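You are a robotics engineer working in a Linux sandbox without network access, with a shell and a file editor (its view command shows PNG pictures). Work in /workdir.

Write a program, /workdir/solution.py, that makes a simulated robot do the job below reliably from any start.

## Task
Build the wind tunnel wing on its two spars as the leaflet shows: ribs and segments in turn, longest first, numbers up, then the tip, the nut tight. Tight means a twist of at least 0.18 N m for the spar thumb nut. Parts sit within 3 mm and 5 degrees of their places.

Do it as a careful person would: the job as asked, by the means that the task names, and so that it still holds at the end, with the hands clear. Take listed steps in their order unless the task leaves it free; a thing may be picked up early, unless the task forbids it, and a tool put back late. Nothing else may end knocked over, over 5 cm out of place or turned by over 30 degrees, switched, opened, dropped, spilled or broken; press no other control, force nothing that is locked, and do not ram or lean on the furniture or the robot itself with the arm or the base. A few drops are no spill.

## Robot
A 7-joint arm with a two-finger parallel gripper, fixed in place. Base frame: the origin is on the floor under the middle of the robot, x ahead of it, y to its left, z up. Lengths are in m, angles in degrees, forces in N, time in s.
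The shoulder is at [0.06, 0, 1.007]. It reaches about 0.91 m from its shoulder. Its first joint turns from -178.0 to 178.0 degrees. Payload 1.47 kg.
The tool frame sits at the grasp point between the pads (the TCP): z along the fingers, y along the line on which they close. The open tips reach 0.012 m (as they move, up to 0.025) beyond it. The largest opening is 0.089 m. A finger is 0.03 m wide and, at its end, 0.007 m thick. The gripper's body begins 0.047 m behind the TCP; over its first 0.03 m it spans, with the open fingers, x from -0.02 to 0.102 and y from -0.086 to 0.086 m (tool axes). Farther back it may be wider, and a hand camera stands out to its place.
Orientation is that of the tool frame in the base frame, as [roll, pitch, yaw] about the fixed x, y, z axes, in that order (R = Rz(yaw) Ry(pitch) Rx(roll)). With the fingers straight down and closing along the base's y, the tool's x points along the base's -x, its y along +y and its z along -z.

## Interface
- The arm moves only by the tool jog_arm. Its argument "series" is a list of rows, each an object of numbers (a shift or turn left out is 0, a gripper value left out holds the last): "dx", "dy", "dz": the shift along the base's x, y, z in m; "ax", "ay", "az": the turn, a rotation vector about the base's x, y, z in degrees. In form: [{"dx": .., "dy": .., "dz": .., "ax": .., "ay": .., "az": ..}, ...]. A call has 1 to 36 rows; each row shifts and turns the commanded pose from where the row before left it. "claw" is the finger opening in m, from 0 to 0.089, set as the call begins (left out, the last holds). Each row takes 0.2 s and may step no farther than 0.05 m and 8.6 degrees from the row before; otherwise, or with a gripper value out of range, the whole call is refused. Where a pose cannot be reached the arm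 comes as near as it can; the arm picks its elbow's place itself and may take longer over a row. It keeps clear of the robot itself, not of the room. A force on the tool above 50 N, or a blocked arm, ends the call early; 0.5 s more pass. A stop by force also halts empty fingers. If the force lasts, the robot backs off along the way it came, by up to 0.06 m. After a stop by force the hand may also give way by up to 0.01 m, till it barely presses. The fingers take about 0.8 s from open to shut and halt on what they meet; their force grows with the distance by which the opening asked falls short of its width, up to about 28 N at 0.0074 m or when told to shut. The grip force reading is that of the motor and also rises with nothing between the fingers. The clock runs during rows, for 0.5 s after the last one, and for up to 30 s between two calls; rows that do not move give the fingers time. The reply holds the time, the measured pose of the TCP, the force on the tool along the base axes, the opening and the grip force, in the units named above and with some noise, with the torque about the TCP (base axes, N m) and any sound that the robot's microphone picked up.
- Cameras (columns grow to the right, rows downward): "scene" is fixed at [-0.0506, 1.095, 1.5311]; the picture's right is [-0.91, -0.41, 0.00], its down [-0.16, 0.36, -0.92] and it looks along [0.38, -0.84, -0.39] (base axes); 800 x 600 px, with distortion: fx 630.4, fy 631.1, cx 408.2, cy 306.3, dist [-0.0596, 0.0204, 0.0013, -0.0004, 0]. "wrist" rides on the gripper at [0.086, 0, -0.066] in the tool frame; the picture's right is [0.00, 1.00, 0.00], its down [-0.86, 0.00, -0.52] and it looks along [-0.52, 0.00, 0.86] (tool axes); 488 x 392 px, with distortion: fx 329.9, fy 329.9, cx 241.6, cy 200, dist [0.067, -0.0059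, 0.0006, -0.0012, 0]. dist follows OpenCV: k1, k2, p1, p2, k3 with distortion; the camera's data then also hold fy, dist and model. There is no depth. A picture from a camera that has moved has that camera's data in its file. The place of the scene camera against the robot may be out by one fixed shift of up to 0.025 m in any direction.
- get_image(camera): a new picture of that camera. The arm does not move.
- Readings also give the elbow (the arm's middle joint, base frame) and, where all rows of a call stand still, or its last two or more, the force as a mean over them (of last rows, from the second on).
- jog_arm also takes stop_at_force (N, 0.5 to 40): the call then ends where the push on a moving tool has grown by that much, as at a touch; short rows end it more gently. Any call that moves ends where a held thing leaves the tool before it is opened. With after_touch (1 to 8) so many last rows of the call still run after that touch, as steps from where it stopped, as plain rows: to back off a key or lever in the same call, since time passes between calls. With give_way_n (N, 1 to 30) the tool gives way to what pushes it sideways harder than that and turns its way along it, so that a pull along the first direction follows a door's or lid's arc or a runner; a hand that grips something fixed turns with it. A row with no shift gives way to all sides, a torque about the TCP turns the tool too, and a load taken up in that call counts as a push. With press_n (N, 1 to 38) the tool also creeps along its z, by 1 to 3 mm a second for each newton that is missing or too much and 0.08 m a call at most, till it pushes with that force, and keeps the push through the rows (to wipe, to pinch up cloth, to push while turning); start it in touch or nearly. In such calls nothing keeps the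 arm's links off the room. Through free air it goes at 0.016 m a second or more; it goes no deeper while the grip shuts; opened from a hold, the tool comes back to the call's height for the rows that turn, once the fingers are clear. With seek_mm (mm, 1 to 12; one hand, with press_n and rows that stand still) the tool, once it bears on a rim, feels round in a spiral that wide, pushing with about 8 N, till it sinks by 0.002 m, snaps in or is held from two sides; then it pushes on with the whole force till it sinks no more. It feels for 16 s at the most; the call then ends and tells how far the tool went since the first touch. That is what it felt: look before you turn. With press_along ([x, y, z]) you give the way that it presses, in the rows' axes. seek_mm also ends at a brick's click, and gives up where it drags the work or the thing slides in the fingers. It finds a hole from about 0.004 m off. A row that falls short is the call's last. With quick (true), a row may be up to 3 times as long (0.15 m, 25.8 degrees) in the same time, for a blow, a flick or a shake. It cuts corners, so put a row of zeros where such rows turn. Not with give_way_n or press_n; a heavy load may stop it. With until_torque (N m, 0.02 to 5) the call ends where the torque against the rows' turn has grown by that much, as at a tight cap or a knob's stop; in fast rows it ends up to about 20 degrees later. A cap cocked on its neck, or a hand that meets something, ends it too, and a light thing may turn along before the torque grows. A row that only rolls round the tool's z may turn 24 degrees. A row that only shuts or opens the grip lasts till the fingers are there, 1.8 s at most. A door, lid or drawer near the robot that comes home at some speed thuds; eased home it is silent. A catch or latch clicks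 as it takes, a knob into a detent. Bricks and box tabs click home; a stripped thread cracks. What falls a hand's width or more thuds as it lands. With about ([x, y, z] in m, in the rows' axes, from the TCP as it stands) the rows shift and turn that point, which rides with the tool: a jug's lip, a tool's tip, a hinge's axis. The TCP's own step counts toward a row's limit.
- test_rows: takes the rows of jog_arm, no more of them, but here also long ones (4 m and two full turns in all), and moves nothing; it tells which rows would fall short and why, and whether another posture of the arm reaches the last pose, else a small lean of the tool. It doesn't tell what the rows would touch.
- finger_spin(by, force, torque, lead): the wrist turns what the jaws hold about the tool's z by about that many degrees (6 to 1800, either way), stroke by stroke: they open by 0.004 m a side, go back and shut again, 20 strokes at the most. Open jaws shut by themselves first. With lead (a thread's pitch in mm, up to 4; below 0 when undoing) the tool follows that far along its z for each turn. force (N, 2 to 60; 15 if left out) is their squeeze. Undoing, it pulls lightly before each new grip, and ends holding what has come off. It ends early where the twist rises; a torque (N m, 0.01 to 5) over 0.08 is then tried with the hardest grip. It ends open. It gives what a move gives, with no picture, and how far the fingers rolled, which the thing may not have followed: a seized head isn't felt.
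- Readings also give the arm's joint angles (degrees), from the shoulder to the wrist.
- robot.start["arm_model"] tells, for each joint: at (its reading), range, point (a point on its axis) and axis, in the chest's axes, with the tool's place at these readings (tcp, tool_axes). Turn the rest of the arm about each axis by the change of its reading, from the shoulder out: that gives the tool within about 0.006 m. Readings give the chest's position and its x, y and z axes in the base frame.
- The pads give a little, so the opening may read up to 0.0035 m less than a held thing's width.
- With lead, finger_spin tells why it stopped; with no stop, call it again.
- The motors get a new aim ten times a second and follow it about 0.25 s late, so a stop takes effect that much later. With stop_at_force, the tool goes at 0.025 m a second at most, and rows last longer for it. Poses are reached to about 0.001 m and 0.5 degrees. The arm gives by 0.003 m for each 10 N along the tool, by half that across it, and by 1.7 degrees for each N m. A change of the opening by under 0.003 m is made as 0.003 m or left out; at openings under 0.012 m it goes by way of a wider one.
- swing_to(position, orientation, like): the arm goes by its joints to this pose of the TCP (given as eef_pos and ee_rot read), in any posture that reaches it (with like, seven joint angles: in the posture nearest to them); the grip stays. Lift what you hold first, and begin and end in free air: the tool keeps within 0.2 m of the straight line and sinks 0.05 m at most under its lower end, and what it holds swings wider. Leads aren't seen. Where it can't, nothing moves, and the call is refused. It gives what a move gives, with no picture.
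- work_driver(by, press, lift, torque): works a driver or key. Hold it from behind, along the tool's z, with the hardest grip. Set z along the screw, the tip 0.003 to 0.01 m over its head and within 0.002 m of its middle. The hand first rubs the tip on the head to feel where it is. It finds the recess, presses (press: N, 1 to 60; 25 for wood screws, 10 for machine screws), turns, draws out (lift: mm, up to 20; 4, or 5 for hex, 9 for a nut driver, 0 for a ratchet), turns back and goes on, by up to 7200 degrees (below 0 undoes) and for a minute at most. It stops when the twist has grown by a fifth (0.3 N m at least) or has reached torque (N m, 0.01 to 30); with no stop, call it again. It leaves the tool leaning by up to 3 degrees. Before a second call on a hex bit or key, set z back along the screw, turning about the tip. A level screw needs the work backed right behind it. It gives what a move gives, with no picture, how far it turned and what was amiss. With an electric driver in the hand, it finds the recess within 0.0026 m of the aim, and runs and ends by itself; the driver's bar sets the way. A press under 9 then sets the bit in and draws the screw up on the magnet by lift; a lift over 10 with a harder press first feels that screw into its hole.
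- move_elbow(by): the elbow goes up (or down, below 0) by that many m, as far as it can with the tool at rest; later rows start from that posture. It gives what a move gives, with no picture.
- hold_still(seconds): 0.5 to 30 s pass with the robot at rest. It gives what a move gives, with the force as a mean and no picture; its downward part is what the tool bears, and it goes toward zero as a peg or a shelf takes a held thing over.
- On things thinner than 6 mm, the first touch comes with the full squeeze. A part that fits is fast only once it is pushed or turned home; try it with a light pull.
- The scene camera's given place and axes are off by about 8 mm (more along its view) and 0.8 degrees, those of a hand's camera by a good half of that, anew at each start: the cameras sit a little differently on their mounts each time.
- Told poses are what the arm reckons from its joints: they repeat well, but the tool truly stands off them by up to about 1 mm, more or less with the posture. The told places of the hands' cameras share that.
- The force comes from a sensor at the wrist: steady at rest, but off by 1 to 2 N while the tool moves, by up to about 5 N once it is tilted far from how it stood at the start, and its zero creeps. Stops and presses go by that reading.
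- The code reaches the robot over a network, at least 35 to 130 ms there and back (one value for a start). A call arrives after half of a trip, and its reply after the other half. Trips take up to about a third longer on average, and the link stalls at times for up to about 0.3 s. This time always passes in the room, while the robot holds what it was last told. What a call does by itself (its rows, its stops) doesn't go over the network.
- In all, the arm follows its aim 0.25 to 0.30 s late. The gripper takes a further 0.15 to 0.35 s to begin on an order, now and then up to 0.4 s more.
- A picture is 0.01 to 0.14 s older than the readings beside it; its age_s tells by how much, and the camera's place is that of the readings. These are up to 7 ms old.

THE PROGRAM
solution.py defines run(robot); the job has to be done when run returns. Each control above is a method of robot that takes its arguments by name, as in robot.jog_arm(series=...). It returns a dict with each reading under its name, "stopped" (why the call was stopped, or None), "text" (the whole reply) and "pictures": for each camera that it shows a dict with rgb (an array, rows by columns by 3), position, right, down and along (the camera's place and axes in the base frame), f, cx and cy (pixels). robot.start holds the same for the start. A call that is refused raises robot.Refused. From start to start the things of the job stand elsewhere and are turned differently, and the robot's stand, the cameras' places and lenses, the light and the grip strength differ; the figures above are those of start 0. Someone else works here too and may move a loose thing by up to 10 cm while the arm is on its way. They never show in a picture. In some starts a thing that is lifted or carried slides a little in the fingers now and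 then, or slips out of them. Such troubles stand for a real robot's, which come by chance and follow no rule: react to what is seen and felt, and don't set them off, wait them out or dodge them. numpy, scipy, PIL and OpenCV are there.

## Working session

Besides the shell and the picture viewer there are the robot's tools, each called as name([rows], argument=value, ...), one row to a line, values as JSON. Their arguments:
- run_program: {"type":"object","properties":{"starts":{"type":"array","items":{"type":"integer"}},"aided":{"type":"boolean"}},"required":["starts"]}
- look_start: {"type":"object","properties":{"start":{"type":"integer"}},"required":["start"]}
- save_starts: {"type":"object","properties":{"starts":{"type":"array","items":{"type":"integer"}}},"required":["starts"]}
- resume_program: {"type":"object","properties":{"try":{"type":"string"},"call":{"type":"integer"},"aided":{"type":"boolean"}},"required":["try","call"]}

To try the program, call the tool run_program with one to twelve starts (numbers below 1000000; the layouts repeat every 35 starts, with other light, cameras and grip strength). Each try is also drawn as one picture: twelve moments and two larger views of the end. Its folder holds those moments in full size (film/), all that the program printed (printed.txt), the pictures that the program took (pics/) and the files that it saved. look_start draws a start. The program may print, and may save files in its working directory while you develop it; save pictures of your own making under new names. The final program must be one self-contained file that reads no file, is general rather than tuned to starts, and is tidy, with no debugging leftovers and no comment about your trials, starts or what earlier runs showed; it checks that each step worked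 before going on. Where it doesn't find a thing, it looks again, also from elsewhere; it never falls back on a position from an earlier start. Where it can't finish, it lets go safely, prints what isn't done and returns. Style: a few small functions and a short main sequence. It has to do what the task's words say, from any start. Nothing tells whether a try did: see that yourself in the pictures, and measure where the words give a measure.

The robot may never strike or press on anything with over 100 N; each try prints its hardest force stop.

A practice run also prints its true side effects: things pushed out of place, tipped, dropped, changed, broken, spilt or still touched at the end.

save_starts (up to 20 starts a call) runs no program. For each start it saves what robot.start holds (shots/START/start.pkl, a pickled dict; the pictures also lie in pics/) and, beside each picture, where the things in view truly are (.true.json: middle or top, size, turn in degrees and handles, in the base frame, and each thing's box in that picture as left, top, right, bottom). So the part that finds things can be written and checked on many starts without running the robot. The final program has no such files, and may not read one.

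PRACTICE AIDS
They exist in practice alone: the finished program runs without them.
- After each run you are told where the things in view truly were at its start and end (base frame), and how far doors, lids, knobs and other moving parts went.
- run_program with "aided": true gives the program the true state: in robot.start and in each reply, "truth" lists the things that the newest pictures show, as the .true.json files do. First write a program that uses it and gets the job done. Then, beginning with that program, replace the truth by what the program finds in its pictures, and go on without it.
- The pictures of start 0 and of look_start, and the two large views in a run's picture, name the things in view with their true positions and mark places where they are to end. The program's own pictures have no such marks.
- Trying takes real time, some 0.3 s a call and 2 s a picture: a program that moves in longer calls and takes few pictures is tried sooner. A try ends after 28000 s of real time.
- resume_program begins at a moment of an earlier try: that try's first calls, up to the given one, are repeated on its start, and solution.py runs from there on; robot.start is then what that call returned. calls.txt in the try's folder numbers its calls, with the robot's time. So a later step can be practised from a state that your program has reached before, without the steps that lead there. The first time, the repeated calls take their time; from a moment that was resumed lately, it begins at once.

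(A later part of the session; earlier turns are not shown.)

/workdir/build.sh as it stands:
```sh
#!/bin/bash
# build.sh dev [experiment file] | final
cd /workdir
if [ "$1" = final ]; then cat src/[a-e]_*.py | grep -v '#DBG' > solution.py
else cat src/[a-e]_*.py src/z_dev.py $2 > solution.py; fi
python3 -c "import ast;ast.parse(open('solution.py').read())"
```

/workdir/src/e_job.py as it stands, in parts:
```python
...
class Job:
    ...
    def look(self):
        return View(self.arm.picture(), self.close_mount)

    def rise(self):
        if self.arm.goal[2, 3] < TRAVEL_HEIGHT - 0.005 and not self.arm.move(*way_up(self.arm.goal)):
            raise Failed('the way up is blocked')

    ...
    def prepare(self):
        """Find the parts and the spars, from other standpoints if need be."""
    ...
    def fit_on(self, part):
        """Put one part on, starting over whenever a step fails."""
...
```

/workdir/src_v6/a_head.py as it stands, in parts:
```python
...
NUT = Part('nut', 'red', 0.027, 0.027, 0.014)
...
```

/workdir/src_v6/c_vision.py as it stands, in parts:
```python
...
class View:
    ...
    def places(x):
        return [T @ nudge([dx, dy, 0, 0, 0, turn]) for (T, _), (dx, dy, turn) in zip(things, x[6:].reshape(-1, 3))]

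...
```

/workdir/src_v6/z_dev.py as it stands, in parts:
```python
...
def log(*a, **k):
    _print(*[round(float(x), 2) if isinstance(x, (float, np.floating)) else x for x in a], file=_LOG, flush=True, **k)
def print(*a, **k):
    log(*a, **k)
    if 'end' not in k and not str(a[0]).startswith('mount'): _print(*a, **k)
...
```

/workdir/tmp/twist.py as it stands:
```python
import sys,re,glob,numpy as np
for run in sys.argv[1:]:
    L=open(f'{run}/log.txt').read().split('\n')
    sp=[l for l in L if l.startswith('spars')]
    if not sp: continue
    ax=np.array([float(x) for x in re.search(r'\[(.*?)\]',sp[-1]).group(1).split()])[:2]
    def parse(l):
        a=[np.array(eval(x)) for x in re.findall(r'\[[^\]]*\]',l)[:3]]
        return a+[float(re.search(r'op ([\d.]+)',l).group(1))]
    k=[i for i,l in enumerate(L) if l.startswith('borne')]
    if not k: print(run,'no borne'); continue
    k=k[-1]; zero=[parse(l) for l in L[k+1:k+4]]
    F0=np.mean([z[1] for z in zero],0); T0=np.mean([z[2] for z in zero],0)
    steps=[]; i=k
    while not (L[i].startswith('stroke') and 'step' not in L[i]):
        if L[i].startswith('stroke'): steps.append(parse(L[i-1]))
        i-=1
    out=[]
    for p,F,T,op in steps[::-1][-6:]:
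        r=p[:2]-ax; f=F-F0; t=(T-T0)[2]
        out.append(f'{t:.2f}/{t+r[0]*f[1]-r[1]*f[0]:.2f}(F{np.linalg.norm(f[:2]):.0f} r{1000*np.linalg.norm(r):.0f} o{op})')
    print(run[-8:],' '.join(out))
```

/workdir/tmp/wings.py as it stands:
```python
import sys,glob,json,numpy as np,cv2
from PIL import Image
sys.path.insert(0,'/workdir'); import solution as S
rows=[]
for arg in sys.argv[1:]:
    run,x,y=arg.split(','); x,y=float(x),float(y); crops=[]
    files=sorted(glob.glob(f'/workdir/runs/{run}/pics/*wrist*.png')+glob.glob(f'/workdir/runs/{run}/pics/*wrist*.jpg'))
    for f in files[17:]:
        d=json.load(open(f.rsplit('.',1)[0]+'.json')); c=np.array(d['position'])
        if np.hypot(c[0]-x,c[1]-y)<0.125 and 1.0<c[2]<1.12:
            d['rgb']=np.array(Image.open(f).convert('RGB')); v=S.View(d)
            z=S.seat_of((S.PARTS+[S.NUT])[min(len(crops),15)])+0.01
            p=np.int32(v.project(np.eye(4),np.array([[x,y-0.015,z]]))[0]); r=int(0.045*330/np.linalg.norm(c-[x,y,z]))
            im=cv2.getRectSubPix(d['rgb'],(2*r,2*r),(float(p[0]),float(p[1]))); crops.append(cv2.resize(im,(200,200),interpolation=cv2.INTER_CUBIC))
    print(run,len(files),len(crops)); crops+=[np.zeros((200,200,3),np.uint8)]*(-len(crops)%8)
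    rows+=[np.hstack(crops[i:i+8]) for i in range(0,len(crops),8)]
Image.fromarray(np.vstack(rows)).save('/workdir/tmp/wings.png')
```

run_program(starts=[304,305,306,307,308,309,310,311,312,313,314])

```text
start 304: the program ran to its end; ended at 1353 s after 763 calls; force stops 0; side effects: none; picture: runs/046_start304/film.png
truly, at the start (base frame, m): first wing rib middle [0.51, 0.295, 0.746], turned -2.0 degrees; first wing segment middle [0.642, -0.141, 0.74], turned -177.0 degrees; second wing rib middle [0.514, 0.413, 0.746], turned -2.0 degrees; second wing segment middle [0.509, -0.071, 0.741], turned -177.0 degrees; third wing rib middle [0.504, 0.118, 0.746], turned -2.0 degrees; third wing segment middle [0.531, -0.251, 0.74], turned 0.0 degrees; fourth wing rib middle [0.508, 0.236, 0.746], turned -2.0 degrees; fourth wing segment middle [0.413, -0.236, 0.74], turned -103.0 degrees; fifth wing rib middle [0.502, 0.059, 0.746], turned -2.0 degrees; fifth wing segment middle [0.682, -0.238, 0.74], turned -165.0 degrees; sixth wing rib middle [0.506, 0.177, 0.746], turned -2.0 degrees; sixth wing segment middle [0.592, -0.339, 0.74], turned -13.0 degrees; seventh wing rib middle [0.512, 0.354, 0.746], turned -2.0 degrees; seventh wing segment middle [0.539, -0.207, 0.74], turned 0.0 degrees; wing tip middle [0.564, -0.01, 0.736], turned 16.0 degrees; spar thumb nut middle [0.714, -0.354, 0.737], turned -32.0 degrees
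truly, at the end (base frame, m): first wing rib middle [0.7, -0.021, 0.75], turned -90.0 degrees; first wing segment middle [0.701, -0.021, 0.763], turned -90.0 degrees; second wing rib middle [0.701, -0.018, 0.776], turned -90.0 degrees; second wing segment middle [0.7, -0.019, 0.789], turned -90.0 degrees; third wing rib middle [0.701, -0.017, 0.802], turned -90.0 degrees; third wing segment middle [0.701, -0.017, 0.815], turned -90.0 degrees; fourth wing rib middle [0.701, -0.015, 0.828], turned -90.0 degrees; fourth wing segment middle [0.701, -0.014, 0.841], turned -90.0 degrees; fifth wing rib middle [0.7, -0.013, 0.854], turned -91.0 degrees; fifth wing segment middle [0.701, -0.013, 0.867], turned -90.0 degrees; sixth wing rib middle [0.701, -0.011, 0.88], turned -90.0 degrees; sixth wing segment middle [0.7, -0.011, 0.893], turned -91.0 degrees; seventh wing rib middle [0.701, -0.009, 0.906], turned -91.0 degrees; seventh wing segment middle [0.7, -0.008, 0.919], turned -91.0 degrees; wing tip middle [0.701, -0.006, 0.936], turned -91.0 degrees; spar thumb nut middle [0.701, 0.015, 0.949], turned 50.0 degrees

start 305: the program ran to its end; ended at 1404 s after 815 calls; force stops 0; side effects: none; picture: runs/046_start305/film.png
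truly, at the start (base frame, m): first wing rib middle [0.422, 0.146, 0.746], turned 1.0 degrees; first wing segment middle [0.399, -0.302, 0.74], turned 179.0 degrees; second wing rib middle [0.421, 0.264, 0.746], turned 1.0 degrees; second wing segment middle [0.421, -0.513, 0.741], turned 6.0 degrees; third wing rib middle [0.424, -0.031, 0.746], turned 1.0 degrees; third wing segment middle [0.45, -0.392, 0.74], turned 171.0 degrees; fourth wing rib middle [0.423, 0.087, 0.746], turned 1.0 degrees; fourth wing segment middle [0.477, -0.596, 0.74], turned -160.0 degrees; fifth wing rib middle [0.425, -0.09, 0.746], turned 1.0 degrees; fifth wing segment middle [0.427, -0.227, 0.741], turned -6.0 degrees; sixth wing rib middle [0.424, 0.028, 0.746], turned 1.0 degrees; sixth wing segment middle [0.431, -0.46, 0.74], turned 0.0 degrees; seventh wing rib middle [0.422, 0.205, 0.746], turned 1.0 degrees; seventh wing segment middle [0.607, -0.334, 0.74], turned -66.0 degrees; wing tip middle [0.467, -0.159, 0.736], turned -8.0 degrees; spar thumb nut middle [0.536, -0.466, 0.737], turned -162.0 degrees
truly, at the end (base frame, m): first wing rib middle [0.601, -0.17, 0.75], turned -89.0 degrees; first wing segment middle [0.601, -0.17, 0.763], turned -90.0 degrees; second wing rib middle [0.601, -0.168, 0.776], turned -90.0 degrees; second wing segment middle [0.601, -0.168, 0.789], turned -89.0 degrees; third wing rib middle [0.601, -0.166, 0.802], turned -89.0 degrees; third wing segment middle [0.601, -0.166, 0.815], turned -90.0 degrees; fourth wing rib middle [0.601, -0.164, 0.828], turned -90.0 degrees; fourth wing segment middle [0.601, -0.164, 0.841], turned -90.0 degrees; fifth wing rib middle [0.601, -0.162, 0.854], turned -90.0 degrees; fifth wing segment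 middle [0.601, -0.162, 0.867], turned -91.0 degrees; sixth wing rib middle [0.601, -0.16, 0.88], turned -91.0 degrees; sixth wing segment middle [0.601, -0.16, 0.893], turned -90.0 degrees; seventh wing rib middle [0.601, -0.158, 0.906], turned -90.0 degrees; seventh wing segment middle [0.601, -0.158, 0.919], turned -90.0 degrees; wing tip middle [0.601, -0.156, 0.935], turned -90.0 degrees; spar thumb nut middle [0.601, -0.135, 0.948], turned -74.0 degrees
nut: the grip did not hold

start 306: the program ran to its end; ended at 1425 s after 787 calls; force stops 0; side effects: none; picture: runs/046_start306/film.png
truly, at the start (base frame, m): first wing rib middle [0.422, 0.234, 0.746], turned -6.0 degrees; first wing segment middle [0.461, -0.178, 0.74], turned -3.0 degrees; second wing rib middle [0.434, 0.352, 0.746], turned -6.0 degrees; second wing segment middle [0.467, -0.422, 0.741], turned 160.0 degrees; third wing rib middle [0.403, 0.058, 0.746], turned -6.0 degrees; third wing segment middle [0.432, -0.252, 0.74], turned -173.0 degrees; fourth wing rib middle [0.415, 0.176, 0.746], turned -6.0 degrees; fourth wing segment middle [0.494, -0.525, 0.74], turned -16.0 degrees; fifth wing rib middle [0.396, 0.0, 0.746], turned -6.0 degrees; fifth wing segment middle [0.442, -0.123, 0.741], turned -1.0 degrees; sixth wing rib middle [0.409, 0.117, 0.746], turned -6.0 degrees; sixth wing segment middle [0.477, -0.344, 0.74], turned -173.0 degrees; seventh wing rib middle [0.428, 0.293, 0.746], turned -6.0 degrees; seventh wing segment middle [0.633, -0.216, 0.74], turned 68.0 degrees; wing tip middle [0.409, -0.077, 0.736], turned 6.0 degrees; spar thumb nut middle [0.38, -0.342, 0.737], turned 19.0 degrees
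truly, at the end (base frame, m): first wing rib middle [0.601, -0.07, 0.75], turned -90.0 degrees; first wing segment middle [0.601, -0.07, 0.763], turned -90.0 degrees; second wing rib middle [0.601, -0.068, 0.776], turned -90.0 degrees; second wing segment middle [0.601, -0.068, 0.789], turned -90.0 degrees; third wing rib middle [0.601, -0.066, 0.802], turned -90.0 degrees; third wing segment middle [0.6, -0.066, 0.815], turned -90.0 degrees; fourth wing rib middle [0.601, -0.064, 0.828], turned -90.0 degrees; fourth wing segment middle [0.601, -0.064, 0.841], turned -90.0 degrees; fifth wing rib middle [0.601, -0.063, 0.854], turned -89.0 degrees; fifth wing segment middle [0.6, -0.062, 0.867], turned -90.0 degrees; sixth wing rib middle [0.601, -0.06, 0.88], turned -90.0 degrees; sixth wing segment middle [0.601, -0.06, 0.893], turned -90.0 degrees; seventh wing rib middle [0.601, -0.058, 0.906], turned -90.0 degrees; seventh wing segment middle [0.601, -0.058, 0.919], turned -90.0 degrees; wing tip middle [0.601, -0.056, 0.935], turned -90.0 degrees; spar thumb nut middle [0.601, -0.035, 0.948], turned 117.0 degrees

start 307: the program ran to its end; ended at 1419 s after 826 calls; force stops 0; side effects: none; picture: runs/046_start307/film.png
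truly, at the start (base frame, m): first wing rib middle [0.506, 0.222, 0.746], turned -2.0 degrees; first wing segment middle [0.481, -0.183, 0.74], turned 0.0 degrees; second wing rib middle [0.511, 0.34, 0.746], turned -2.0 degrees; second wing segment middle [0.491, -0.39, 0.741], turned -34.0 degrees; third wing rib middle [0.5, 0.045, 0.746], turned -2.0 degrees; third wing segment middle [0.481, -0.301, 0.74], turned 0.0 degrees; fourth wing rib middle [0.504, 0.163, 0.746], turned -2.0 degrees; fourth wing segment middle [0.439, -0.488, 0.74], turned -2.0 degrees; fifth wing rib middle [0.498, -0.014, 0.746], turned -2.0 degrees; fifth wing segment middle [0.509, -0.127, 0.74], turned -1.0 degrees; sixth wing rib middle [0.502, 0.104, 0.746], turned -2.0 degrees; sixth wing segment middle [0.662, -0.303, 0.74], turned -141.0 degrees; seventh wing rib middle [0.509, 0.281, 0.746], turned -2.0 degrees; seventh wing segment middle [0.653, -0.205, 0.74], turned -2.0 degrees; wing tip middle [0.465, -0.069, 0.736], turned 4.0 degrees; spar thumb nut middle [0.384, 0.099, 0.737], turned -173.0 degrees
truly, at the end (base frame, m): first wing rib middle [0.651, -0.07, 0.75], turned -90.0 degrees; first wing segment middle [0.652, -0.07, 0.763], turned -89.0 degrees; second wing rib middle [0.651, -0.068, 0.776], turned -90.0 degrees; second wing segment middle [0.651, -0.068, 0.789], turned -90.0 degrees; third wing rib middle [0.651, -0.066, 0.802], turned -90.0 degrees; third wing segment middle [0.652, -0.066, 0.815], turned -89.0 degrees; fourth wing rib middle [0.651, -0.064, 0.828], turned -89.0 degrees; fourth wing segment middle [0.651, -0.064, 0.841], turned -89.0 degrees; fifth wing rib middle [0.651, -0.062, 0.854], turned -88.0 degrees; fifth wing segment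 middle [0.651, -0.062, 0.867], turned -89.0 degrees; sixth wing rib middle [0.651, -0.06, 0.88], turned -89.0 degrees; sixth wing segment middle [0.652, -0.061, 0.893], turned -90.0 degrees; seventh wing rib middle [0.651, -0.058, 0.906], turned -90.0 degrees; seventh wing segment middle [0.652, -0.058, 0.919], turned -90.0 degrees; wing tip middle [0.651, -0.056, 0.935], turned -90.0 degrees; spar thumb nut middle [0.651, -0.035, 0.948], turned -152.0 degrees
segment 124: the grip did not hold

start 308: the program ran to its end; ended at 1350 s after 809 calls; force stops 0; side effects: none; picture: runs/046_start308/film.png
truly, at the start (base frame, m): first wing rib middle [0.478, 0.285, 0.746], turned 1.0 degrees; first wing segment middle [0.47, -0.137, 0.74], turned 0.0 degrees; second wing rib middle [0.476, 0.403, 0.746], turned 1.0 degrees; second wing segment middle [0.403, -0.346, 0.741], turned 97.0 degrees; third wing rib middle [0.482, 0.108, 0.746], turned 1.0 degrees; third wing segment middle [0.487, -0.217, 0.74], turned -173.0 degrees; fourth wing rib middle [0.479, 0.226, 0.746], turned 1.0 degrees; fourth wing segment middle [0.532, -0.41, 0.74], turned -40.0 degrees; fifth wing rib middle [0.483, 0.049, 0.746], turned 1.0 degrees; fifth wing segment middle [0.492, -0.019, 0.741], turned -7.0 degrees; sixth wing rib middle [0.48, 0.167, 0.746], turned 1.0 degrees; sixth wing segment middle [0.533, -0.284, 0.74], turned -173.0 degrees; seventh wing rib middle [0.477, 0.344, 0.746], turned 1.0 degrees; seventh wing segment middle [0.643, -0.164, 0.74], turned -71.0 degrees; wing tip middle [0.376, 0.03, 0.736], turned -82.0 degrees; spar thumb nut middle [0.629, -0.299, 0.737], turned -167.0 degrees
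truly, at the end (base frame, m): first wing rib middle [0.651, -0.021, 0.75], turned -90.0 degrees; first wing segment middle [0.651, -0.02, 0.763], turned -91.0 degrees; second wing rib middle [0.652, -0.018, 0.776], turned -88.0 degrees; second wing segment middle [0.651, -0.018, 0.789], turned -90.0 degrees; third wing rib middle [0.651, -0.016, 0.802], turned -90.0 degrees; third wing segment middle [0.651, -0.016, 0.815], turned -90.0 degrees; fourth wing rib middle [0.651, -0.014, 0.828], turned -89.0 degrees; fourth wing segment middle [0.651, -0.014, 0.841], turned -89.0 degrees; fifth wing rib middle [0.651, -0.012, 0.854], turned -91.0 degrees; fifth wing segment middle [0.651, -0.012, 0.867], turned -90.0 degrees; sixth wing rib middle [0.651, -0.01, 0.88], turned -91.0 degrees; sixth wing segment middle [0.65, -0.011, 0.893], turned -90.0 degrees; seventh wing rib middle [0.651, -0.008, 0.906], turned -90.0 degrees; seventh wing segment middle [0.651, -0.008, 0.919], turned -90.0 degrees; wing tip middle [0.651, -0.006, 0.935], turned -90.0 degrees; spar thumb nut middle [0.651, 0.015, 0.948], turned -40.0 degrees
segment 115: it is no longer where it was

start 309: the program ran to its end; ended at 1485 s after 799 calls; force stops 0; side effects: none; picture: runs/046_start309/film.png
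truly, at the start (base frame, m): first wing rib middle [0.421, 0.327, 0.746], turned 0.0 degrees; first wing segment middle [0.465, -0.106, 0.74], turned -17.0 degrees; second wing rib middle [0.42, 0.445, 0.746], turned 0.0 degrees; second wing segment middle [0.426, -0.322, 0.741], turned -7.0 degrees; third wing rib middle [0.421, 0.15, 0.746], turned 0.0 degrees; third wing segment middle [0.396, -0.188, 0.74], turned -3.0 degrees; fourth wing rib middle [0.421, 0.268, 0.746], turned 0.0 degrees; fourth wing segment middle [0.397, -0.386, 0.74], turned -1.0 degrees; fifth wing rib middle [0.421, 0.091, 0.746], turned 0.0 degrees; fifth wing segment middle [0.475, -0.001, 0.74], turned -154.0 degrees; sixth wing rib middle [0.421, 0.209, 0.746], turned 0.0 degrees; sixth wing segment middle [0.438, -0.255, 0.74], turned -6.0 degrees; seventh wing rib middle [0.42, 0.386, 0.746], turned 0.0 degrees; seventh wing segment middle [0.584, -0.298, 0.74], turned 106.0 degrees; wing tip middle [0.632, -0.117, 0.736], turned -115.0 degrees; spar thumb nut middle [0.352, -0.109, 0.737], turned 172.0 degrees
truly, at the end (base frame, m): first wing rib middle [0.602, 0.03, 0.75], turned -89.0 degrees; first wing segment middle [0.602, 0.03, 0.763], turned -89.0 degrees; second wing rib middle [0.6, 0.032, 0.776], turned -92.0 degrees; second wing segment middle [0.601, 0.032, 0.789], turned -90.0 degrees; third wing rib middle [0.601, 0.033, 0.802], turned -90.0 degrees; third wing segment middle [0.601, 0.034, 0.815], turned -90.0 degrees; fourth wing rib middle [0.601, 0.036, 0.828], turned -90.0 degrees; fourth wing segment middle [0.601, 0.036, 0.841], turned -90.0 degrees; fifth wing rib middle [0.601, 0.038, 0.854], turned -90.0 degrees; fifth wing segment middle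 [0.602, 0.038, 0.867], turned -90.0 degrees; sixth wing rib middle [0.601, 0.04, 0.88], turned -90.0 degrees; sixth wing segment middle [0.601, 0.04, 0.893], turned -90.0 degrees; seventh wing rib middle [0.602, 0.042, 0.906], turned -90.0 degrees; seventh wing segment middle [0.601, 0.042, 0.919], turned -90.0 degrees; wing tip middle [0.601, 0.044, 0.935], turned -90.0 degrees; spar thumb nut middle [0.601, 0.065, 0.948], turned -96.0 degrees

start 310: the program ran to its end; ended at 1724 s after 1173 calls; force stops 0; side effects: none; picture: runs/046_start310/film.png
truly, at the start (base frame, m): first wing rib middle [0.512, 0.197, 0.746], turned -5.0 degrees; first wing segment middle [0.533, -0.146, 0.74], turned 20.0 degrees; second wing rib middle [0.523, 0.315, 0.746], turned -5.0 degrees; second wing segment middle [0.541, -0.407, 0.741], turned 0.0 degrees; third wing rib middle [0.497, 0.021, 0.746], turned -5.0 degrees; third wing segment middle [0.531, -0.327, 0.74], turned 0.0 degrees; fourth wing rib middle [0.507, 0.138, 0.746], turned -5.0 degrees; fourth wing segment middle [0.567, -0.492, 0.74], turned -2.0 degrees; fifth wing rib middle [0.491, -0.038, 0.746], turned -5.0 degrees; fifth wing segment middle [0.693, -0.292, 0.74], turned -3.0 degrees; sixth wing rib middle [0.502, 0.08, 0.746], turned -5.0 degrees; sixth wing segment middle [0.549, -0.255, 0.74], turned -158.0 degrees; seventh wing rib middle [0.517, 0.256, 0.746], turned -5.0 degrees; seventh wing segment middle [0.699, -0.441, 0.74], turned 116.0 degrees; wing tip middle [0.635, 0.18, 0.736], turned 87.0 degrees; spar thumb nut middle [0.759, -0.196, 0.737], turned 107.0 degrees
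truly, at the end (base frame, m): first wing rib middle [0.701, -0.07, 0.75], turned -90.0 degrees; first wing segment middle [0.702, -0.07, 0.763], turned -89.0 degrees; second wing rib middle [0.701, -0.068, 0.776], turned -90.0 degrees; second wing segment middle [0.702, -0.068, 0.789], turned -90.0 degrees; third wing rib middle [0.701, -0.066, 0.802], turned -90.0 degrees; third wing segment middle [0.701, -0.066, 0.815], turned -90.0 degrees; fourth wing rib middle [0.701, -0.064, 0.828], turned -90.0 degrees; fourth wing segment middle [0.701, -0.064, 0.841], turned -90.0 degrees; fifth wing rib middle [0.701, -0.062, 0.854], turned -90.0 degrees; fifth wing segment middle [0.701, -0.062, 0.867], turned -90.0 degrees; sixth wing rib middle [0.701, -0.06, 0.88], turned -90.0 degrees; sixth wing segment middle [0.701, -0.06, 0.893], turned -90.0 degrees; seventh wing rib middle [0.701, -0.058, 0.906], turned -90.0 degrees; seventh wing segment middle [0.701, -0.058, 0.919], turned -90.0 degrees; wing tip middle [0.701, -0.056, 0.935], turned -90.0 degrees; spar thumb nut middle [0.701, -0.035, 0.948], turned 126.0 degrees

start 311: the program ran to its end; ended at 1850 s after 1126 calls; force stops 0; side effects: none; picture: runs/046_start311/film.png
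truly, at the start (base frame, m): first wing rib middle [0.526, 0.133, 0.746], turned 4.0 degrees; first wing segment middle [0.528, -0.302, 0.74], turned 15.0 degrees; second wing rib middle [0.517, 0.251, 0.746], turned 4.0 degrees; second wing segment middle [0.531, -0.519, 0.741], turned 0.0 degrees; third wing rib middle [0.539, -0.044, 0.746], turned 4.0 degrees; third wing segment middle [0.596, -0.404, 0.74], turned 5.0 degrees; fourth wing rib middle [0.53, 0.074, 0.746], turned 4.0 degrees; fourth wing segment middle [0.616, -0.569, 0.74], turned 2.0 degrees; fifth wing rib middle [0.543, -0.102, 0.746], turned 4.0 degrees; fifth wing segment middle [0.544, -0.184, 0.741], turned 20.0 degrees; sixth wing rib middle [0.535, 0.015, 0.746], turned 4.0 degrees; sixth wing segment middle [0.479, -0.426, 0.74], turned 92.0 degrees; seventh wing rib middle [0.521, 0.192, 0.746], turned 4.0 degrees; seventh wing segment middle [0.504, -0.625, 0.74], turned -168.0 degrees; wing tip middle [0.726, 0.02, 0.736], turned 102.0 degrees; spar thumb nut middle [0.421, -0.055, 0.737], turned -116.0 degrees
truly, at the end (base frame, m): first wing rib middle [0.701, -0.17, 0.75], turned -90.0 degrees; first wing segment middle [0.701, -0.17, 0.763], turned -90.0 degrees; second wing rib middle [0.701, -0.168, 0.776], turned -90.0 degrees; second wing segment middle [0.701, -0.168, 0.789], turned -90.0 degrees; third wing rib middle [0.701, -0.166, 0.802], turned -91.0 degrees; third wing segment middle [0.702, -0.166, 0.815], turned -89.0 degrees; fourth wing rib middle [0.7, -0.165, 0.828], turned -91.0 degrees; fourth wing segment middle [0.701, -0.164, 0.841], turned -90.0 degrees; fifth wing rib middle [0.701, -0.162, 0.854], turned -90.0 degrees; fifth wing segment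 middle [0.701, -0.162, 0.867], turned -90.0 degrees; sixth wing rib middle [0.702, -0.16, 0.88], turned -90.0 degrees; sixth wing segment middle [0.701, -0.16, 0.893], turned -90.0 degrees; seventh wing rib middle [0.701, -0.158, 0.906], turned -90.0 degrees; seventh wing segment middle [0.701, -0.158, 0.919], turned -90.0 degrees; wing tip middle [0.701, -0.156, 0.935], turned -89.0 degrees; spar thumb nut middle [0.701, -0.135, 0.948], turned -73.0 degrees
segment 133: the grip did not hold
segment 124: it was lost or held up on the way
rib 106: it was lost or held up on the way
rib 106: it was lost or held up on the way
segment 106: it was lost or held up on the way
segment 106: the grip did not hold
tip: it was lost or held up on the way

start 312: the program ran to its end; ended at 1411 s after 818 calls; force stops 0; side effects: none; picture: runs/046_start312/film.png
truly, at the start (base frame, m): first wing rib middle [0.607, 0.292, 0.746], turned -4.0 degrees; first wing segment middle [0.579, -0.148, 0.74], turned -8.0 degrees; second wing rib middle [0.616, 0.409, 0.746], turned -4.0 degrees; second wing segment middle [0.483, -0.383, 0.741], turned 88.0 degrees; third wing rib middle [0.593, 0.115, 0.746], turned -4.0 degrees; third wing segment middle [0.608, -0.223, 0.74], turned 11.0 degrees; fourth wing rib middle [0.602, 0.233, 0.746], turned -4.0 degrees; fourth wing segment middle [0.6, -0.406, 0.74], turned 111.0 degrees; fifth wing rib middle [0.588, 0.056, 0.746], turned -4.0 degrees; fifth wing segment middle [0.539, -0.081, 0.74], turned 4.0 degrees; sixth wing rib middle [0.597, 0.174, 0.746], turned -4.0 degrees; sixth wing segment middle [0.606, -0.294, 0.74], turned 12.0 degrees; seventh wing rib middle [0.611, 0.351, 0.746], turned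 -4.0 degrees; seventh wing segment middle [0.733, -0.215, 0.74], turned -81.0 degrees; wing tip middle [0.636, -0.021, 0.736], turned 11.0 degrees; spar thumb nut middle [0.698, -0.3, 0.737], turned 170.0 degrees
truly, at the end (base frame, m): first wing rib middle [0.751, -0.02, 0.75], turned -90.0 degrees; first wing segment middle [0.751, -0.021, 0.763], turned -91.0 degrees; second wing rib middle [0.752, -0.018, 0.776], turned -89.0 degrees; second wing segment middle [0.751, -0.018, 0.789], turned -89.0 degrees; third wing rib middle [0.751, -0.016, 0.802], turned -91.0 degrees; third wing segment middle [0.751, -0.016, 0.815], turned -91.0 degrees; fourth wing rib middle [0.75, -0.014, 0.828], turned -91.0 degrees; fourth wing segment middle [0.751, -0.014, 0.841], turned -91.0 degrees; fifth wing rib middle [0.751, -0.012, 0.854], turned -91.0 degrees; fifth wing segment middle [0.751, -0.012, 0.867], turned -91.0 degrees; sixth wing rib middle [0.751, -0.01, 0.88], turned -90.0 degrees; sixth wing segment middle [0.751, -0.01, 0.893], turned -90.0 degrees; seventh wing rib middle [0.751, -0.009, 0.906], turned -90.0 degrees; seventh wing segment middle [0.751, -0.008, 0.919], turned -90.0 degrees; wing tip middle [0.751, -0.006, 0.935], turned -90.0 degrees; spar thumb nut middle [0.751, 0.015, 0.948], turned -102.0 degrees
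segment 160: it is no longer where it was

start 313: the program ran to its end; ended at 1634 s after 933 calls; force stops 0; side effects: none; picture: runs/046_start313/film.png
truly, at the start (base frame, m): first wing rib middle [0.58, 0.29, 0.746], turned 1.0 degrees; first wing segment middle [0.594, -0.149, 0.74], turned -8.0 degrees; second wing rib middle [0.579, 0.408, 0.746], turned 1.0 degrees; second wing segment middle [0.741, -0.185, 0.741], turned 106.0 degrees; third wing rib middle [0.582, 0.113, 0.746], turned 1.0 degrees; third wing segment middle [0.588, -0.218, 0.74], turned 8.0 degrees; fourth wing rib middle [0.581, 0.231, 0.746], turned 1.0 degrees; fourth wing segment middle [0.477, -0.231, 0.74], turned 86.0 degrees; fifth wing rib middle [0.583, 0.054, 0.746], turned 1.0 degrees; fifth wing segment middle [0.611, -0.057, 0.741], turned -5.0 degrees; sixth wing rib middle [0.581, 0.172, 0.746], turned 1.0 degrees; sixth wing segment middle [0.57, -0.329, 0.74], turned 41.0 degrees; seventh wing rib middle [0.579, 0.349, 0.746], turned 1.0 degrees; seventh wing segment middle [0.77, -0.376, 0.74], turned -71.0 degrees; wing tip middle [0.541, 0.0, 0.736], turned -6.0 degrees; spar thumb nut middle [0.56, -0.412, 0.737], turned 126.0 degrees
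truly, at the end (base frame, m): first wing rib middle [0.751, -0.02, 0.75], turned -91.0 degrees; first wing segment middle [0.751, -0.02, 0.763], turned -91.0 degrees; second wing rib middle [0.751, -0.019, 0.776], turned -90.0 degrees; second wing segment middle [0.75, -0.019, 0.789], turned -90.0 degrees; third wing rib middle [0.751, -0.017, 0.802], turned -90.0 degrees; third wing segment middle [0.751, -0.016, 0.815], turned -91.0 degrees; fourth wing segment middle [0.751, -0.014, 0.841], turned -91.0 degrees; fifth wing rib middle [0.751, -0.012, 0.854], turned -90.0 degrees; fifth wing segment middle [0.751, -0.012, 0.867], turned -90.0 degrees; sixth wing segment middle [0.752, -0.01, 0.893], turned -90.0 degrees; seventh wing rib middle [0.751, -0.008, 0.906], turned -90.0 degrees; seventh wing segment middle [0.751, -0.008, 0.919], turned -90.0 degrees; wing tip middle [0.751, -0.006, 0.935], turned -90.0 degrees; spar thumb nut middle [0.751, 0.015, 0.948], turned -148.0 degrees; leaflet middle [0.931, -0.131, 0.863], turned -87.0 degrees; rib board middle [0.581, 0.231, 0.737], turned -89.0 degrees
segment 142: the grip did not hold
nut: it is no longer where it was

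start 314: the program ran to its end; ended at 1359 s after 766 calls; force stops 0; side effects: none; picture: runs/046_start314/film.png
truly, at the start (base frame, m): first wing rib middle [0.527, 0.215, 0.746], turned 5.0 degrees; first wing segment middle [0.534, -0.178, 0.74], turned 2.0 degrees; second wing rib middle [0.517, 0.333, 0.746], turned 5.0 degrees; second wing segment middle [0.532, -0.426, 0.741], turned -15.0 degrees; third wing rib middle [0.542, 0.039, 0.746], turned 5.0 degrees; third wing segment middle [0.501, -0.294, 0.74], turned 176.0 degrees; fourth wing rib middle [0.532, 0.157, 0.746], turned 5.0 degrees; fourth wing segment middle [0.658, -0.303, 0.74], turned 82.0 degrees; fifth wing rib middle [0.548, -0.02, 0.746], turned 5.0 degrees; fifth wing segment middle [0.551, -0.115, 0.741], turned -2.0 degrees; sixth wing rib middle [0.537, 0.098, 0.746], turned 5.0 degrees; sixth wing segment middle [0.534, -0.346, 0.74], turned 0.0 degrees; seventh wing rib middle [0.522, 0.274, 0.746], turned 5.0 degrees; seventh wing segment middle [0.527, -0.232, 0.74], turned 2.0 degrees; wing tip middle [0.426, 0.035, 0.736], turned -86.0 degrees; spar thumb nut middle [0.674, -0.453, 0.737], turned 106.0 degrees
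truly, at the end (base frame, m): first wing rib middle [0.7, -0.07, 0.75], turned -92.0 degrees; first wing segment middle [0.701, -0.07, 0.763], turned -90.0 degrees; second wing rib middle [0.701, -0.068, 0.776], turned -90.0 degrees; second wing segment middle [0.701, -0.069, 0.789], turned -90.0 degrees; third wing rib middle [0.702, -0.067, 0.802], turned -90.0 degrees; third wing segment middle [0.702, -0.066, 0.815], turned -90.0 degrees; fourth wing rib middle [0.7, -0.064, 0.828], turned -90.0 degrees; fourth wing segment middle [0.701, -0.064, 0.841], turned -90.0 degrees; fifth wing rib middle [0.701, -0.062, 0.854], turned -90.0 degrees; fifth wing segment middle [0.701, -0.063, 0.867], turned -90.0 degrees; sixth wing rib middle [0.701, -0.06, 0.88], turned -91.0 degrees; sixth wing segment middle [0.701, -0.06, 0.893], turned -90.0 degrees; seventh wing rib middle [0.701, -0.058, 0.906], turned -90.0 degrees; seventh wing segment middle [0.701, -0.058, 0.919], turned -90.0 degrees; wing tip middle [0.701, -0.056, 0.935], turned -90.0 degrees; spar thumb nut middle [0.701, -0.035, 0.948], turned -167.0 degrees
```

```bash
cd /workdir && python3 tmp/wings.py 045_start297,0.651,-0.085 046_start311,0.701,-0.135 && python3 - <<'E'
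import glob,itertools
for r in sorted(glob.glob('/workdir/runs/04[56]_*')):
    L=[l.split() for l in open(r+'/calls.txt') if l[0].isdigit()]
    im=[i for i,l in enumerate(L) if l[-1]=='get_image']
    k=max(range(1,len(im)),key=lambda j:im[j]-im[j-1]); print(r[-3:],im[k-1],im[k]-im[k-1],end=' | ')
    if r.endswith('310'): seq=''.join(l[-1][0] for l in L[im[k-1]:]); s0=im[k-1]
print(); print(s0,seq)
E
tail -75 runs/046_start310/calls.txt | awk '{printf "%s:%s:%s ",$1,$2,substr($4,1,1)}'
```

```text
045_start297 105 18
046_start311 165 20
292 580 284 | 293 506 265 | 294 501 275 | 295 526 259 | 296 530 287 | 297 604 349 | 298 525 287 | 299 523 276 | 300 679 275 | 301 497 287 | 302 537 254 | 303 580 257 | 304 507 254 | 305 552 261 | 306 528 257 | 307 540 284 | 308 534 273 | 309 542 255 | 310 513 658 | 311 837 287 | 312 534 282 | 313 681 250 | 314 500 264 | 
513 gjjhjhjhjhjhjhjhjhjhjhjhjhjhjhjhjhjhjhjhjhjhjhjhjhjhjhjhjhjhjhjhjhjhjhjhjhjhjhjhjhjhjhjhjhjhjhjhjhjhjhjhjhjhjhjhjhjhjhjhjhhhhjhjhjhjhjhjhjhjhjhjhjhjhjhjhjhjhjhjhjhjhjhjhjhjhjhjhjhjhjhjhjhjhjhjhjhjhjhjhjhjhjhjhjhjhjhhhhjhjhjhjhjhjhjhjhjhjhjhjhjhjhjhjhjhjhjhjhjhjhjhjhjhjhjhjhjhjhjhjhjhjhjhjhjhjhjhjhjhjhjhjhjhjhjhjhjhhhhjhjhjhjhjhjhjhjhjhjhjhjhjhjhjhjhjhjhjhjhjhjhjhjhjhjhjhjhjhjhjhjhjhjhjhjhjhjhjhjhjhjhjhjhjhjhjhjhjhjhjhjhjhjhjhjhjhjhjhjhjhjhjhjhjhjhjhjhjhhhhjhjhjhjhjhjhjhjhjhjhjhjhjhjhjhjhjhjhjhjhjhjhjhjhjhjhjhjhjhjhjhjhjhjhjhjhjhjhjhjhjhjhjhjhjhjhjhjhjhjhjhjhjhjhjhjhjhjhjhjhjhhhhjhjhjhjhjhjhjhjhjhjhjhjhjhjhjhjjhjhjhjhjhjhjhjhjhjhjhjhjhjhjhjhjhjhhhhjhhgj
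1099:1619.0:j 1100:1620.1:h 1101:1623.1:j 1102:1624.2:h 1103:1626.0:j 1104:1627.0:h 1105:1631.5:j 1106:1632.5:h 1107:1634.1:j 1108:1635.2:h 1109:1638.3:j 1110:1639.4:h 1111:1641.0:j 1112:1642.0:h 1113:1646.5:j 1114:1647.5:h 1115:1649.6:j 1116:1650.6:h 1117:1653.7:j 1118:1654.7:h 1119:1656.4:j 1120:1657.4:h 1121:1661.8:j 1122:1662.9:h 1123:1664.5:j 1124:1665.6:h 1125:1668.6:j 1126:1669.7:h 1127:1671.5:j 1128:1672.5:h 1129:1676.7:j 1130:1678.5:j 1131:1679.5:h 1132:1682.2:j 1133:1683.2:h 1134:1684.8:j 1135:1685.9:h 1136:1686.7:j 1137:1687.8:h 1138:1688.6:j 1139:1689.7:h 1140:1690.6:j 1141:1691.7:h 1142:1692.5:j 1143:1693.5:h 1144:1694.4:j 1145:1695.4:h 1146:1696.2:j 1147:1697.3:h 1148:1698.1:j 1149:1699.2:h 1150:1700.0:j 1151:1701.1:h 1152:1701.9:j 1153:1702.9:h 1154:1703.8:j 1155:1704.8:h 1156:1705.7:j 1157:1706.7:h 1158:1707.6:j 1159:1708.6:h 1160:1709.6:j 1161:1710.6:h 1162:1711.4:j 1163:1712.5:h 1164:1714.1:j 1165:1715.2:h 1166:1716.2:h 1167:1717.3:h 1168:1718.3:h 1169:1720.0:j 1170:1721.0:h 1171:1722.1:h 1172:1722.1:g 1173:1723.6:j 
```

View /workdir/tmp/wings.png

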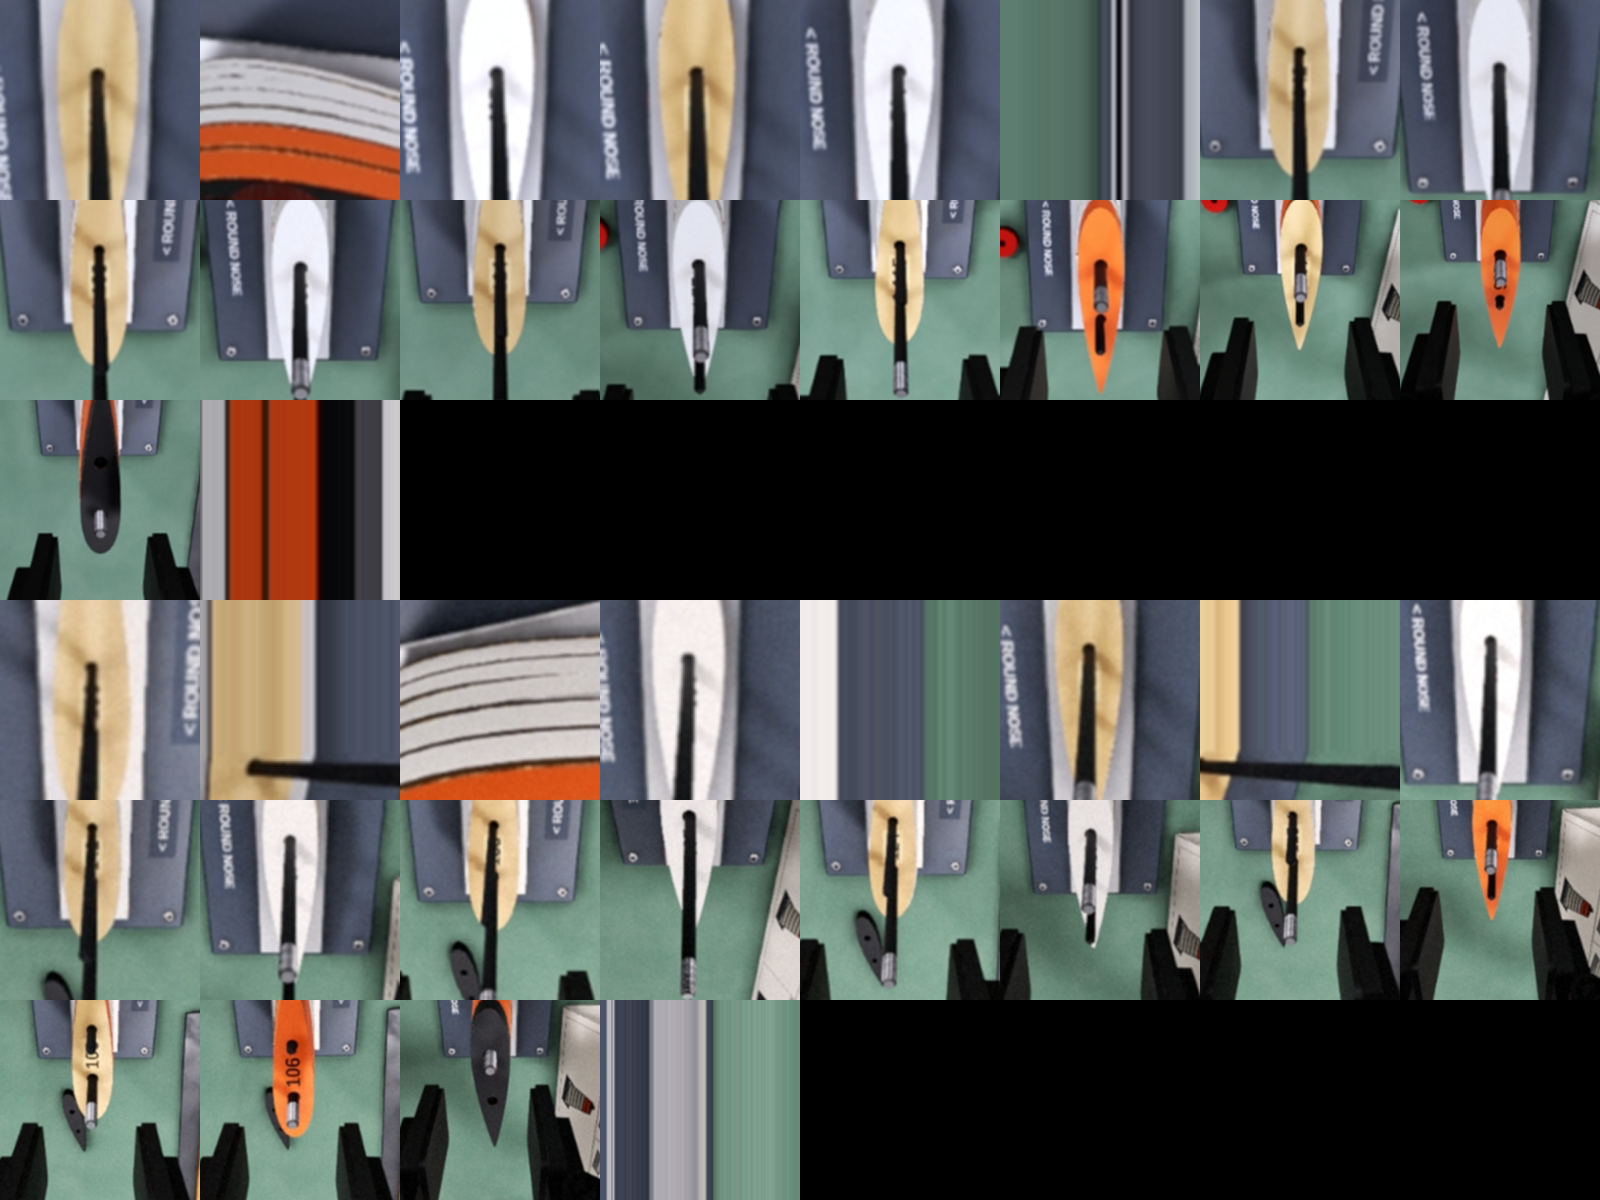

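```bash
cd /workdir && grep -n get_image runs/046_start310/calls.txt | tail -6; cat > tmp/mkck.py <<'E'
import sys,glob,json,pickle,numpy as np,types
from PIL import Image
sys.path.insert(0,'/workdir/tmp'); import final_v6 as S
run,n=sys.argv[1],int(sys.argv[2])
files=sorted(glob.glob(f'/workdir/runs/{run}/pics/*wrist*.png'))[1:]
def load(f):
    d=json.load(open(f[:-4]+'.json')); d['rgb']=np.array(Image.open(f).convert('RGB')); return d
it=map(load,files)
job=S.Job(types.SimpleNamespace(start=dict(eef_pos=[0,0,0],ee_rot=[0,0,0])))
job.swing=lambda T:None; job.arm.move=lambda *a:True; job.arm.picture=lambda:next(it)
job.prepare(); print(job.spars[:3,3], job.places[S.NUT][:3,3])
d={k:v for k,v in job.__dict__.items() if k not in('arm','swing')}; d['todo']=['nut']; d['places']={'nut':job.places[S.NUT]}
pickle.dump(d,open(f'/workdir/tmp/state_{run}.pkl','wb'))
E
python3 tmp/mkck.py 046_start310 0; sed -n '497,506p' runs/046_start310/calls.txt; ls shots 2>/dev/null | head -3
```

```text
483:483 840.1 s get_image
499:499 868.3 s get_image
504:504 875.8 s get_image
507:507 879.6 s get_image
514:514 893.1 s get_image
1172:1172 1722.1 s get_image
[ 0.70140035 -0.03465846  0.938     ] [ 0.75924462 -0.19571985  0.73      ]
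497 867.2 s jog_arm
498 868.2 s hold_still
499 868.3 s get_image
500 869.6 s jog_arm
501 871.4 s swing_to
502 874.7 s jog_arm
503 875.8 s hold_still
504 875.8 s get_image
505 878.5 s jog_arm
506 879.5 s hold_still
0
1
10
```

```bash
cd /workdir && cat > tmp/x_310.py <<'P'

def checkpoint(job): pass
def experiment(robot):
    model = pickle.load(open('/workdir/runs/042_start284/ck607.pkl', 'rb'))[2]
    robot.start = dict(robot.start, arm_model=model); _N[0] = 498
    job = Job(robot); d = pickle.load(open('/workdir/tmp/state_046_start310.pkl', 'rb'))
    job.__dict__.update(d); job.todo = [NUT]; job.places = {NUT: d['places']['nut']}
    log('spars', job.spars[:3, 3], 0, 1)
    job.look(); job.fit_on(NUT); job.rise()
P
./build.sh dev tmp/x_310.py
```

```text
(no output)
```

resume_program(try="046_start310", call=498)

```text
start 310: the program ran to its end; ended at 1673 s after 626 calls; force stops 0; side effects: none; picture: runs/047_start310/film.png
truly, at the start (base frame, m): first wing rib middle [0.512, 0.197, 0.746], turned -5.0 degrees; first wing segment middle [0.533, -0.146, 0.74], turned 20.0 degrees; second wing rib middle [0.523, 0.315, 0.746], turned -5.0 degrees; second wing segment middle [0.541, -0.407, 0.741], turned 0.0 degrees; third wing rib middle [0.497, 0.021, 0.746], turned -5.0 degrees; third wing segment middle [0.531, -0.327, 0.74], turned 0.0 degrees; fourth wing rib middle [0.507, 0.138, 0.746], turned -5.0 degrees; fourth wing segment middle [0.567, -0.492, 0.74], turned -2.0 degrees; fifth wing rib middle [0.491, -0.038, 0.746], turned -5.0 degrees; fifth wing segment middle [0.693, -0.292, 0.74], turned -3.0 degrees; sixth wing rib middle [0.502, 0.08, 0.746], turned -5.0 degrees; sixth wing segment middle [0.549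, -0.255, 0.74], turned -158.0 degrees; seventh wing rib middle [0.517, 0.256, 0.746], turned -5.0 degrees; seventh wing segment middle [0.699, -0.441, 0.74], turned 116.0 degrees; wing tip middle [0.635, 0.18, 0.736], turned 87.0 degrees; spar thumb nut middle [0.759, -0.196, 0.737], turned 107.0 degrees
truly, at the end (base frame, m): first wing rib middle [0.701, -0.07, 0.75], turned -90.0 degrees; first wing segment middle [0.702, -0.07, 0.763], turned -89.0 degrees; second wing rib middle [0.701, -0.068, 0.776], turned -90.0 degrees; second wing segment middle [0.702, -0.068, 0.789], turned -90.0 degrees; third wing rib middle [0.701, -0.066, 0.802], turned -90.0 degrees; third wing segment middle [0.701, -0.066, 0.815], turned -90.0 degrees; fourth wing rib middle [0.701, -0.064, 0.828], turned -90.0 degrees; fourth wing segment middle [0.701, -0.064, 0.841], turned -90.0 degrees; fifth wing rib middle [0.701, -0.063, 0.854], turned -90.0 degrees; fifth wing segment middle [0.701, -0.062, 0.867], turned -90.0 degrees; sixth wing rib middle [0.701, -0.06, 0.88], turned -90.0 degrees; sixth wing segment middle [0.701, -0.06, 0.893], turned -90.0 degrees; seventh wing rib middle [0.701, -0.059, 0.906], turned -90.0 degrees; seventh wing segment middle [0.701, -0.058, 0.919], turned -90.0 degrees; wing tip middle [0.701, -0.056, 0.935], turned -90.0 degrees; spar thumb nut middle [0.701, -0.035, 0.948], turned 127.0 degrees
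```

```bash
cd /workdir && cp tmp/final_v6.py solution.py; r=$(ls runs | tail -1); ./ev.sh $r | cut -c1-2500; python3 tmp/twist.py runs/$r; grep -a -B1 '^stroke' runs/$r/log.txt | grep -a hold | sed -n '1,12p' | cut -c1-170
```

```text
|spars [0.7014 -0.0347 0.938] 0 1
nut [12 -21 -0] -46|s0.83|s0.83|high road 1.02|held [-0.1 -0.6 -0.8] [-0.2 -0.4 -0] 0.68|thread at 947.9 12 10 11 9 11 8 11 10 16 3s 3s 1s 5s 3s 4s 4s 3s 7s 6s 8s 7s 8s 8s 10s 9s 8s 11s 10s 13s 11s 12s 13s 14s 13s 15s 15s 15s 16s 15s 19s 15s 16s 15s 12s 13s 12s|borne 0.04 13 13 16 0s 2s 3s 4s 4s 3s 6s 5s 5s 5s 6s 7s 8s 7s 7s 7s 9s 9s 11s 10s 11s 11s 11s 13s 14s 12s 15s 12s 13s 13s 16s 13s 14s 13s 13s 13s 13s|borne 0.05 11 13 11 12 15 3s 2s 1s 7s 2s 7s 5s 6s 4s 6s 6s 8s 10s 11s 9s 11s 10s 11s 11s 13s 12s 14s 13s 12s 13s 15s 10s 13s 18s 14s 11s 13s 13s 14s 13s 13s 14s|borne 0.04 8 8 10 13 14 0s 4s 0s 3s 4s 3s 4s 4s 3s 5s 5s 5s 6s 7s 8s 10s 9s 10s 8s 10s 9s 12s 11s 14s 14s 11s 11s 14s 10s 15s 13s 11s 15s 14s 14s 14s 15s|borne -0.01 15 0s 4s 3s 2s 1s 4s 4s 5s 6s 7s 7s 8s 8s 8s 8s 10s 11s 12s 13s 10s 12s 13s 13s 14s 12s 15s 17s 16s 14s 13s 42s|borne 0.26|seated -0.7 0.61 0.41 1.0
start310 -0.01/-0.01(F1 r10 o24.8) 0.01/0.01(F1 r10 o24.8) 0.00/-0.00(F1 r10 o24.8) -0.02/-0.02(F1 r10 o24.8) -0.03/-0.04(F1 r10 o24.8) 0.26/0.25(F1 r10 o25.2)
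  530 hold 0 t 921.4 [0.6944, -0.0274, 0.977] F [-2.5, -0.6, -1.0] T [0.11, -0.01, 0.05] op 25.2 27.8 q [18, 22, -18, 94, -15, 50, 58]  
  538 hold 0 t 936.3 [0.6945, -0.0274, 0.977] F [-2.4, 0.0, -0.8] T [0.13, 0.0, 0.04] op 24.8 27.9 q [17, 22, -17, 94, -16, 51, 59]  
  546 hold 0 t 951.4 [0.6945, -0.0278, 0.9766] F [0.6, -3.6, -0.7] T [0.09, -0.06, 0.03] op 24.8 28.1 q [17, 22, -17, 95, -16, 50, 59]  
  554 hold 0 t 966.3 [0.6946, -0.0278, 0.9768] F [1.1, -3.4, -0.4] T [0.07, -0.01, 0.01] op 24.8 27.3 q [16, 21, -16, 94, -17, 50, 59]  
  562 hold 0 t 981.6 [0.6945, -0.0276, 0.976] F [-2.6, -2.0, -0.9] T [0.12, -0.06, 0.01] op 24.8 27.9 q [16, 21, -15, 94, -16, 50, 59]  
  570 hold 0 t 996.5 [0.6945, -0.0275, 0.9759] F [-2.2, -1.9, -0.8] T [0.13, -0.02, 0.01] op 24.8 28.0 q [15, 22, -15, 94, -17, 50, 59]  
  578 hold 0 t 1011.6 [0.6945, -0.0275, 0.9757] F [0.1, -0.9, -1.2] T [0.1, -0.04, 0.05] op 24.8 28.1 q [15, 21, -15, 94, -17, 50, 59]  
  586 hold 0 t 1027.1 [0.6946, -0.0275, 0.9749] F [-2.4, -0.6, -1.1] T [0.13, -0.01, 0.04] op 24.8 28.0 q [15, 22, -15, 94, -17, 50, 60]  
  594 hold 0 t 1042.2 [0.6947, -0.0278, 0.975] F [2.0, -3.7, -0.6] T [0.13, -0.04, 0.09] op 24.8 27.4 q [15, 21, -14, 95, -17, 50, 60]  
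  602 hold 0 t 1053.6 [0.6939, -0.0412, 0.9753] F [-2.2, 2.0, 0.1] T [-0.12, -0.09, -0.05] op 24.8 27.7 q [-18, 21, 10, 94, 19, 51, -61]  
  604 hold 0 t 1055.5 [0.6934, -0.0408, 0.9753] F [-1.8, 1.9, -0.1] T [-0.16, -0.13, -0.05] op 24.8 28.1 q [-17, 20, 10, 96, 19, 49, -58]  
  606 hold 0 t 1057.3 [0.6931, -0.0405, 0.9753] F [-1.6, 1.8, -0.1] T [-0.18, -0.14, -0.07] op 24.8 27.8 q [-16, 20, 9, 97, 19, 48, -56]  
```

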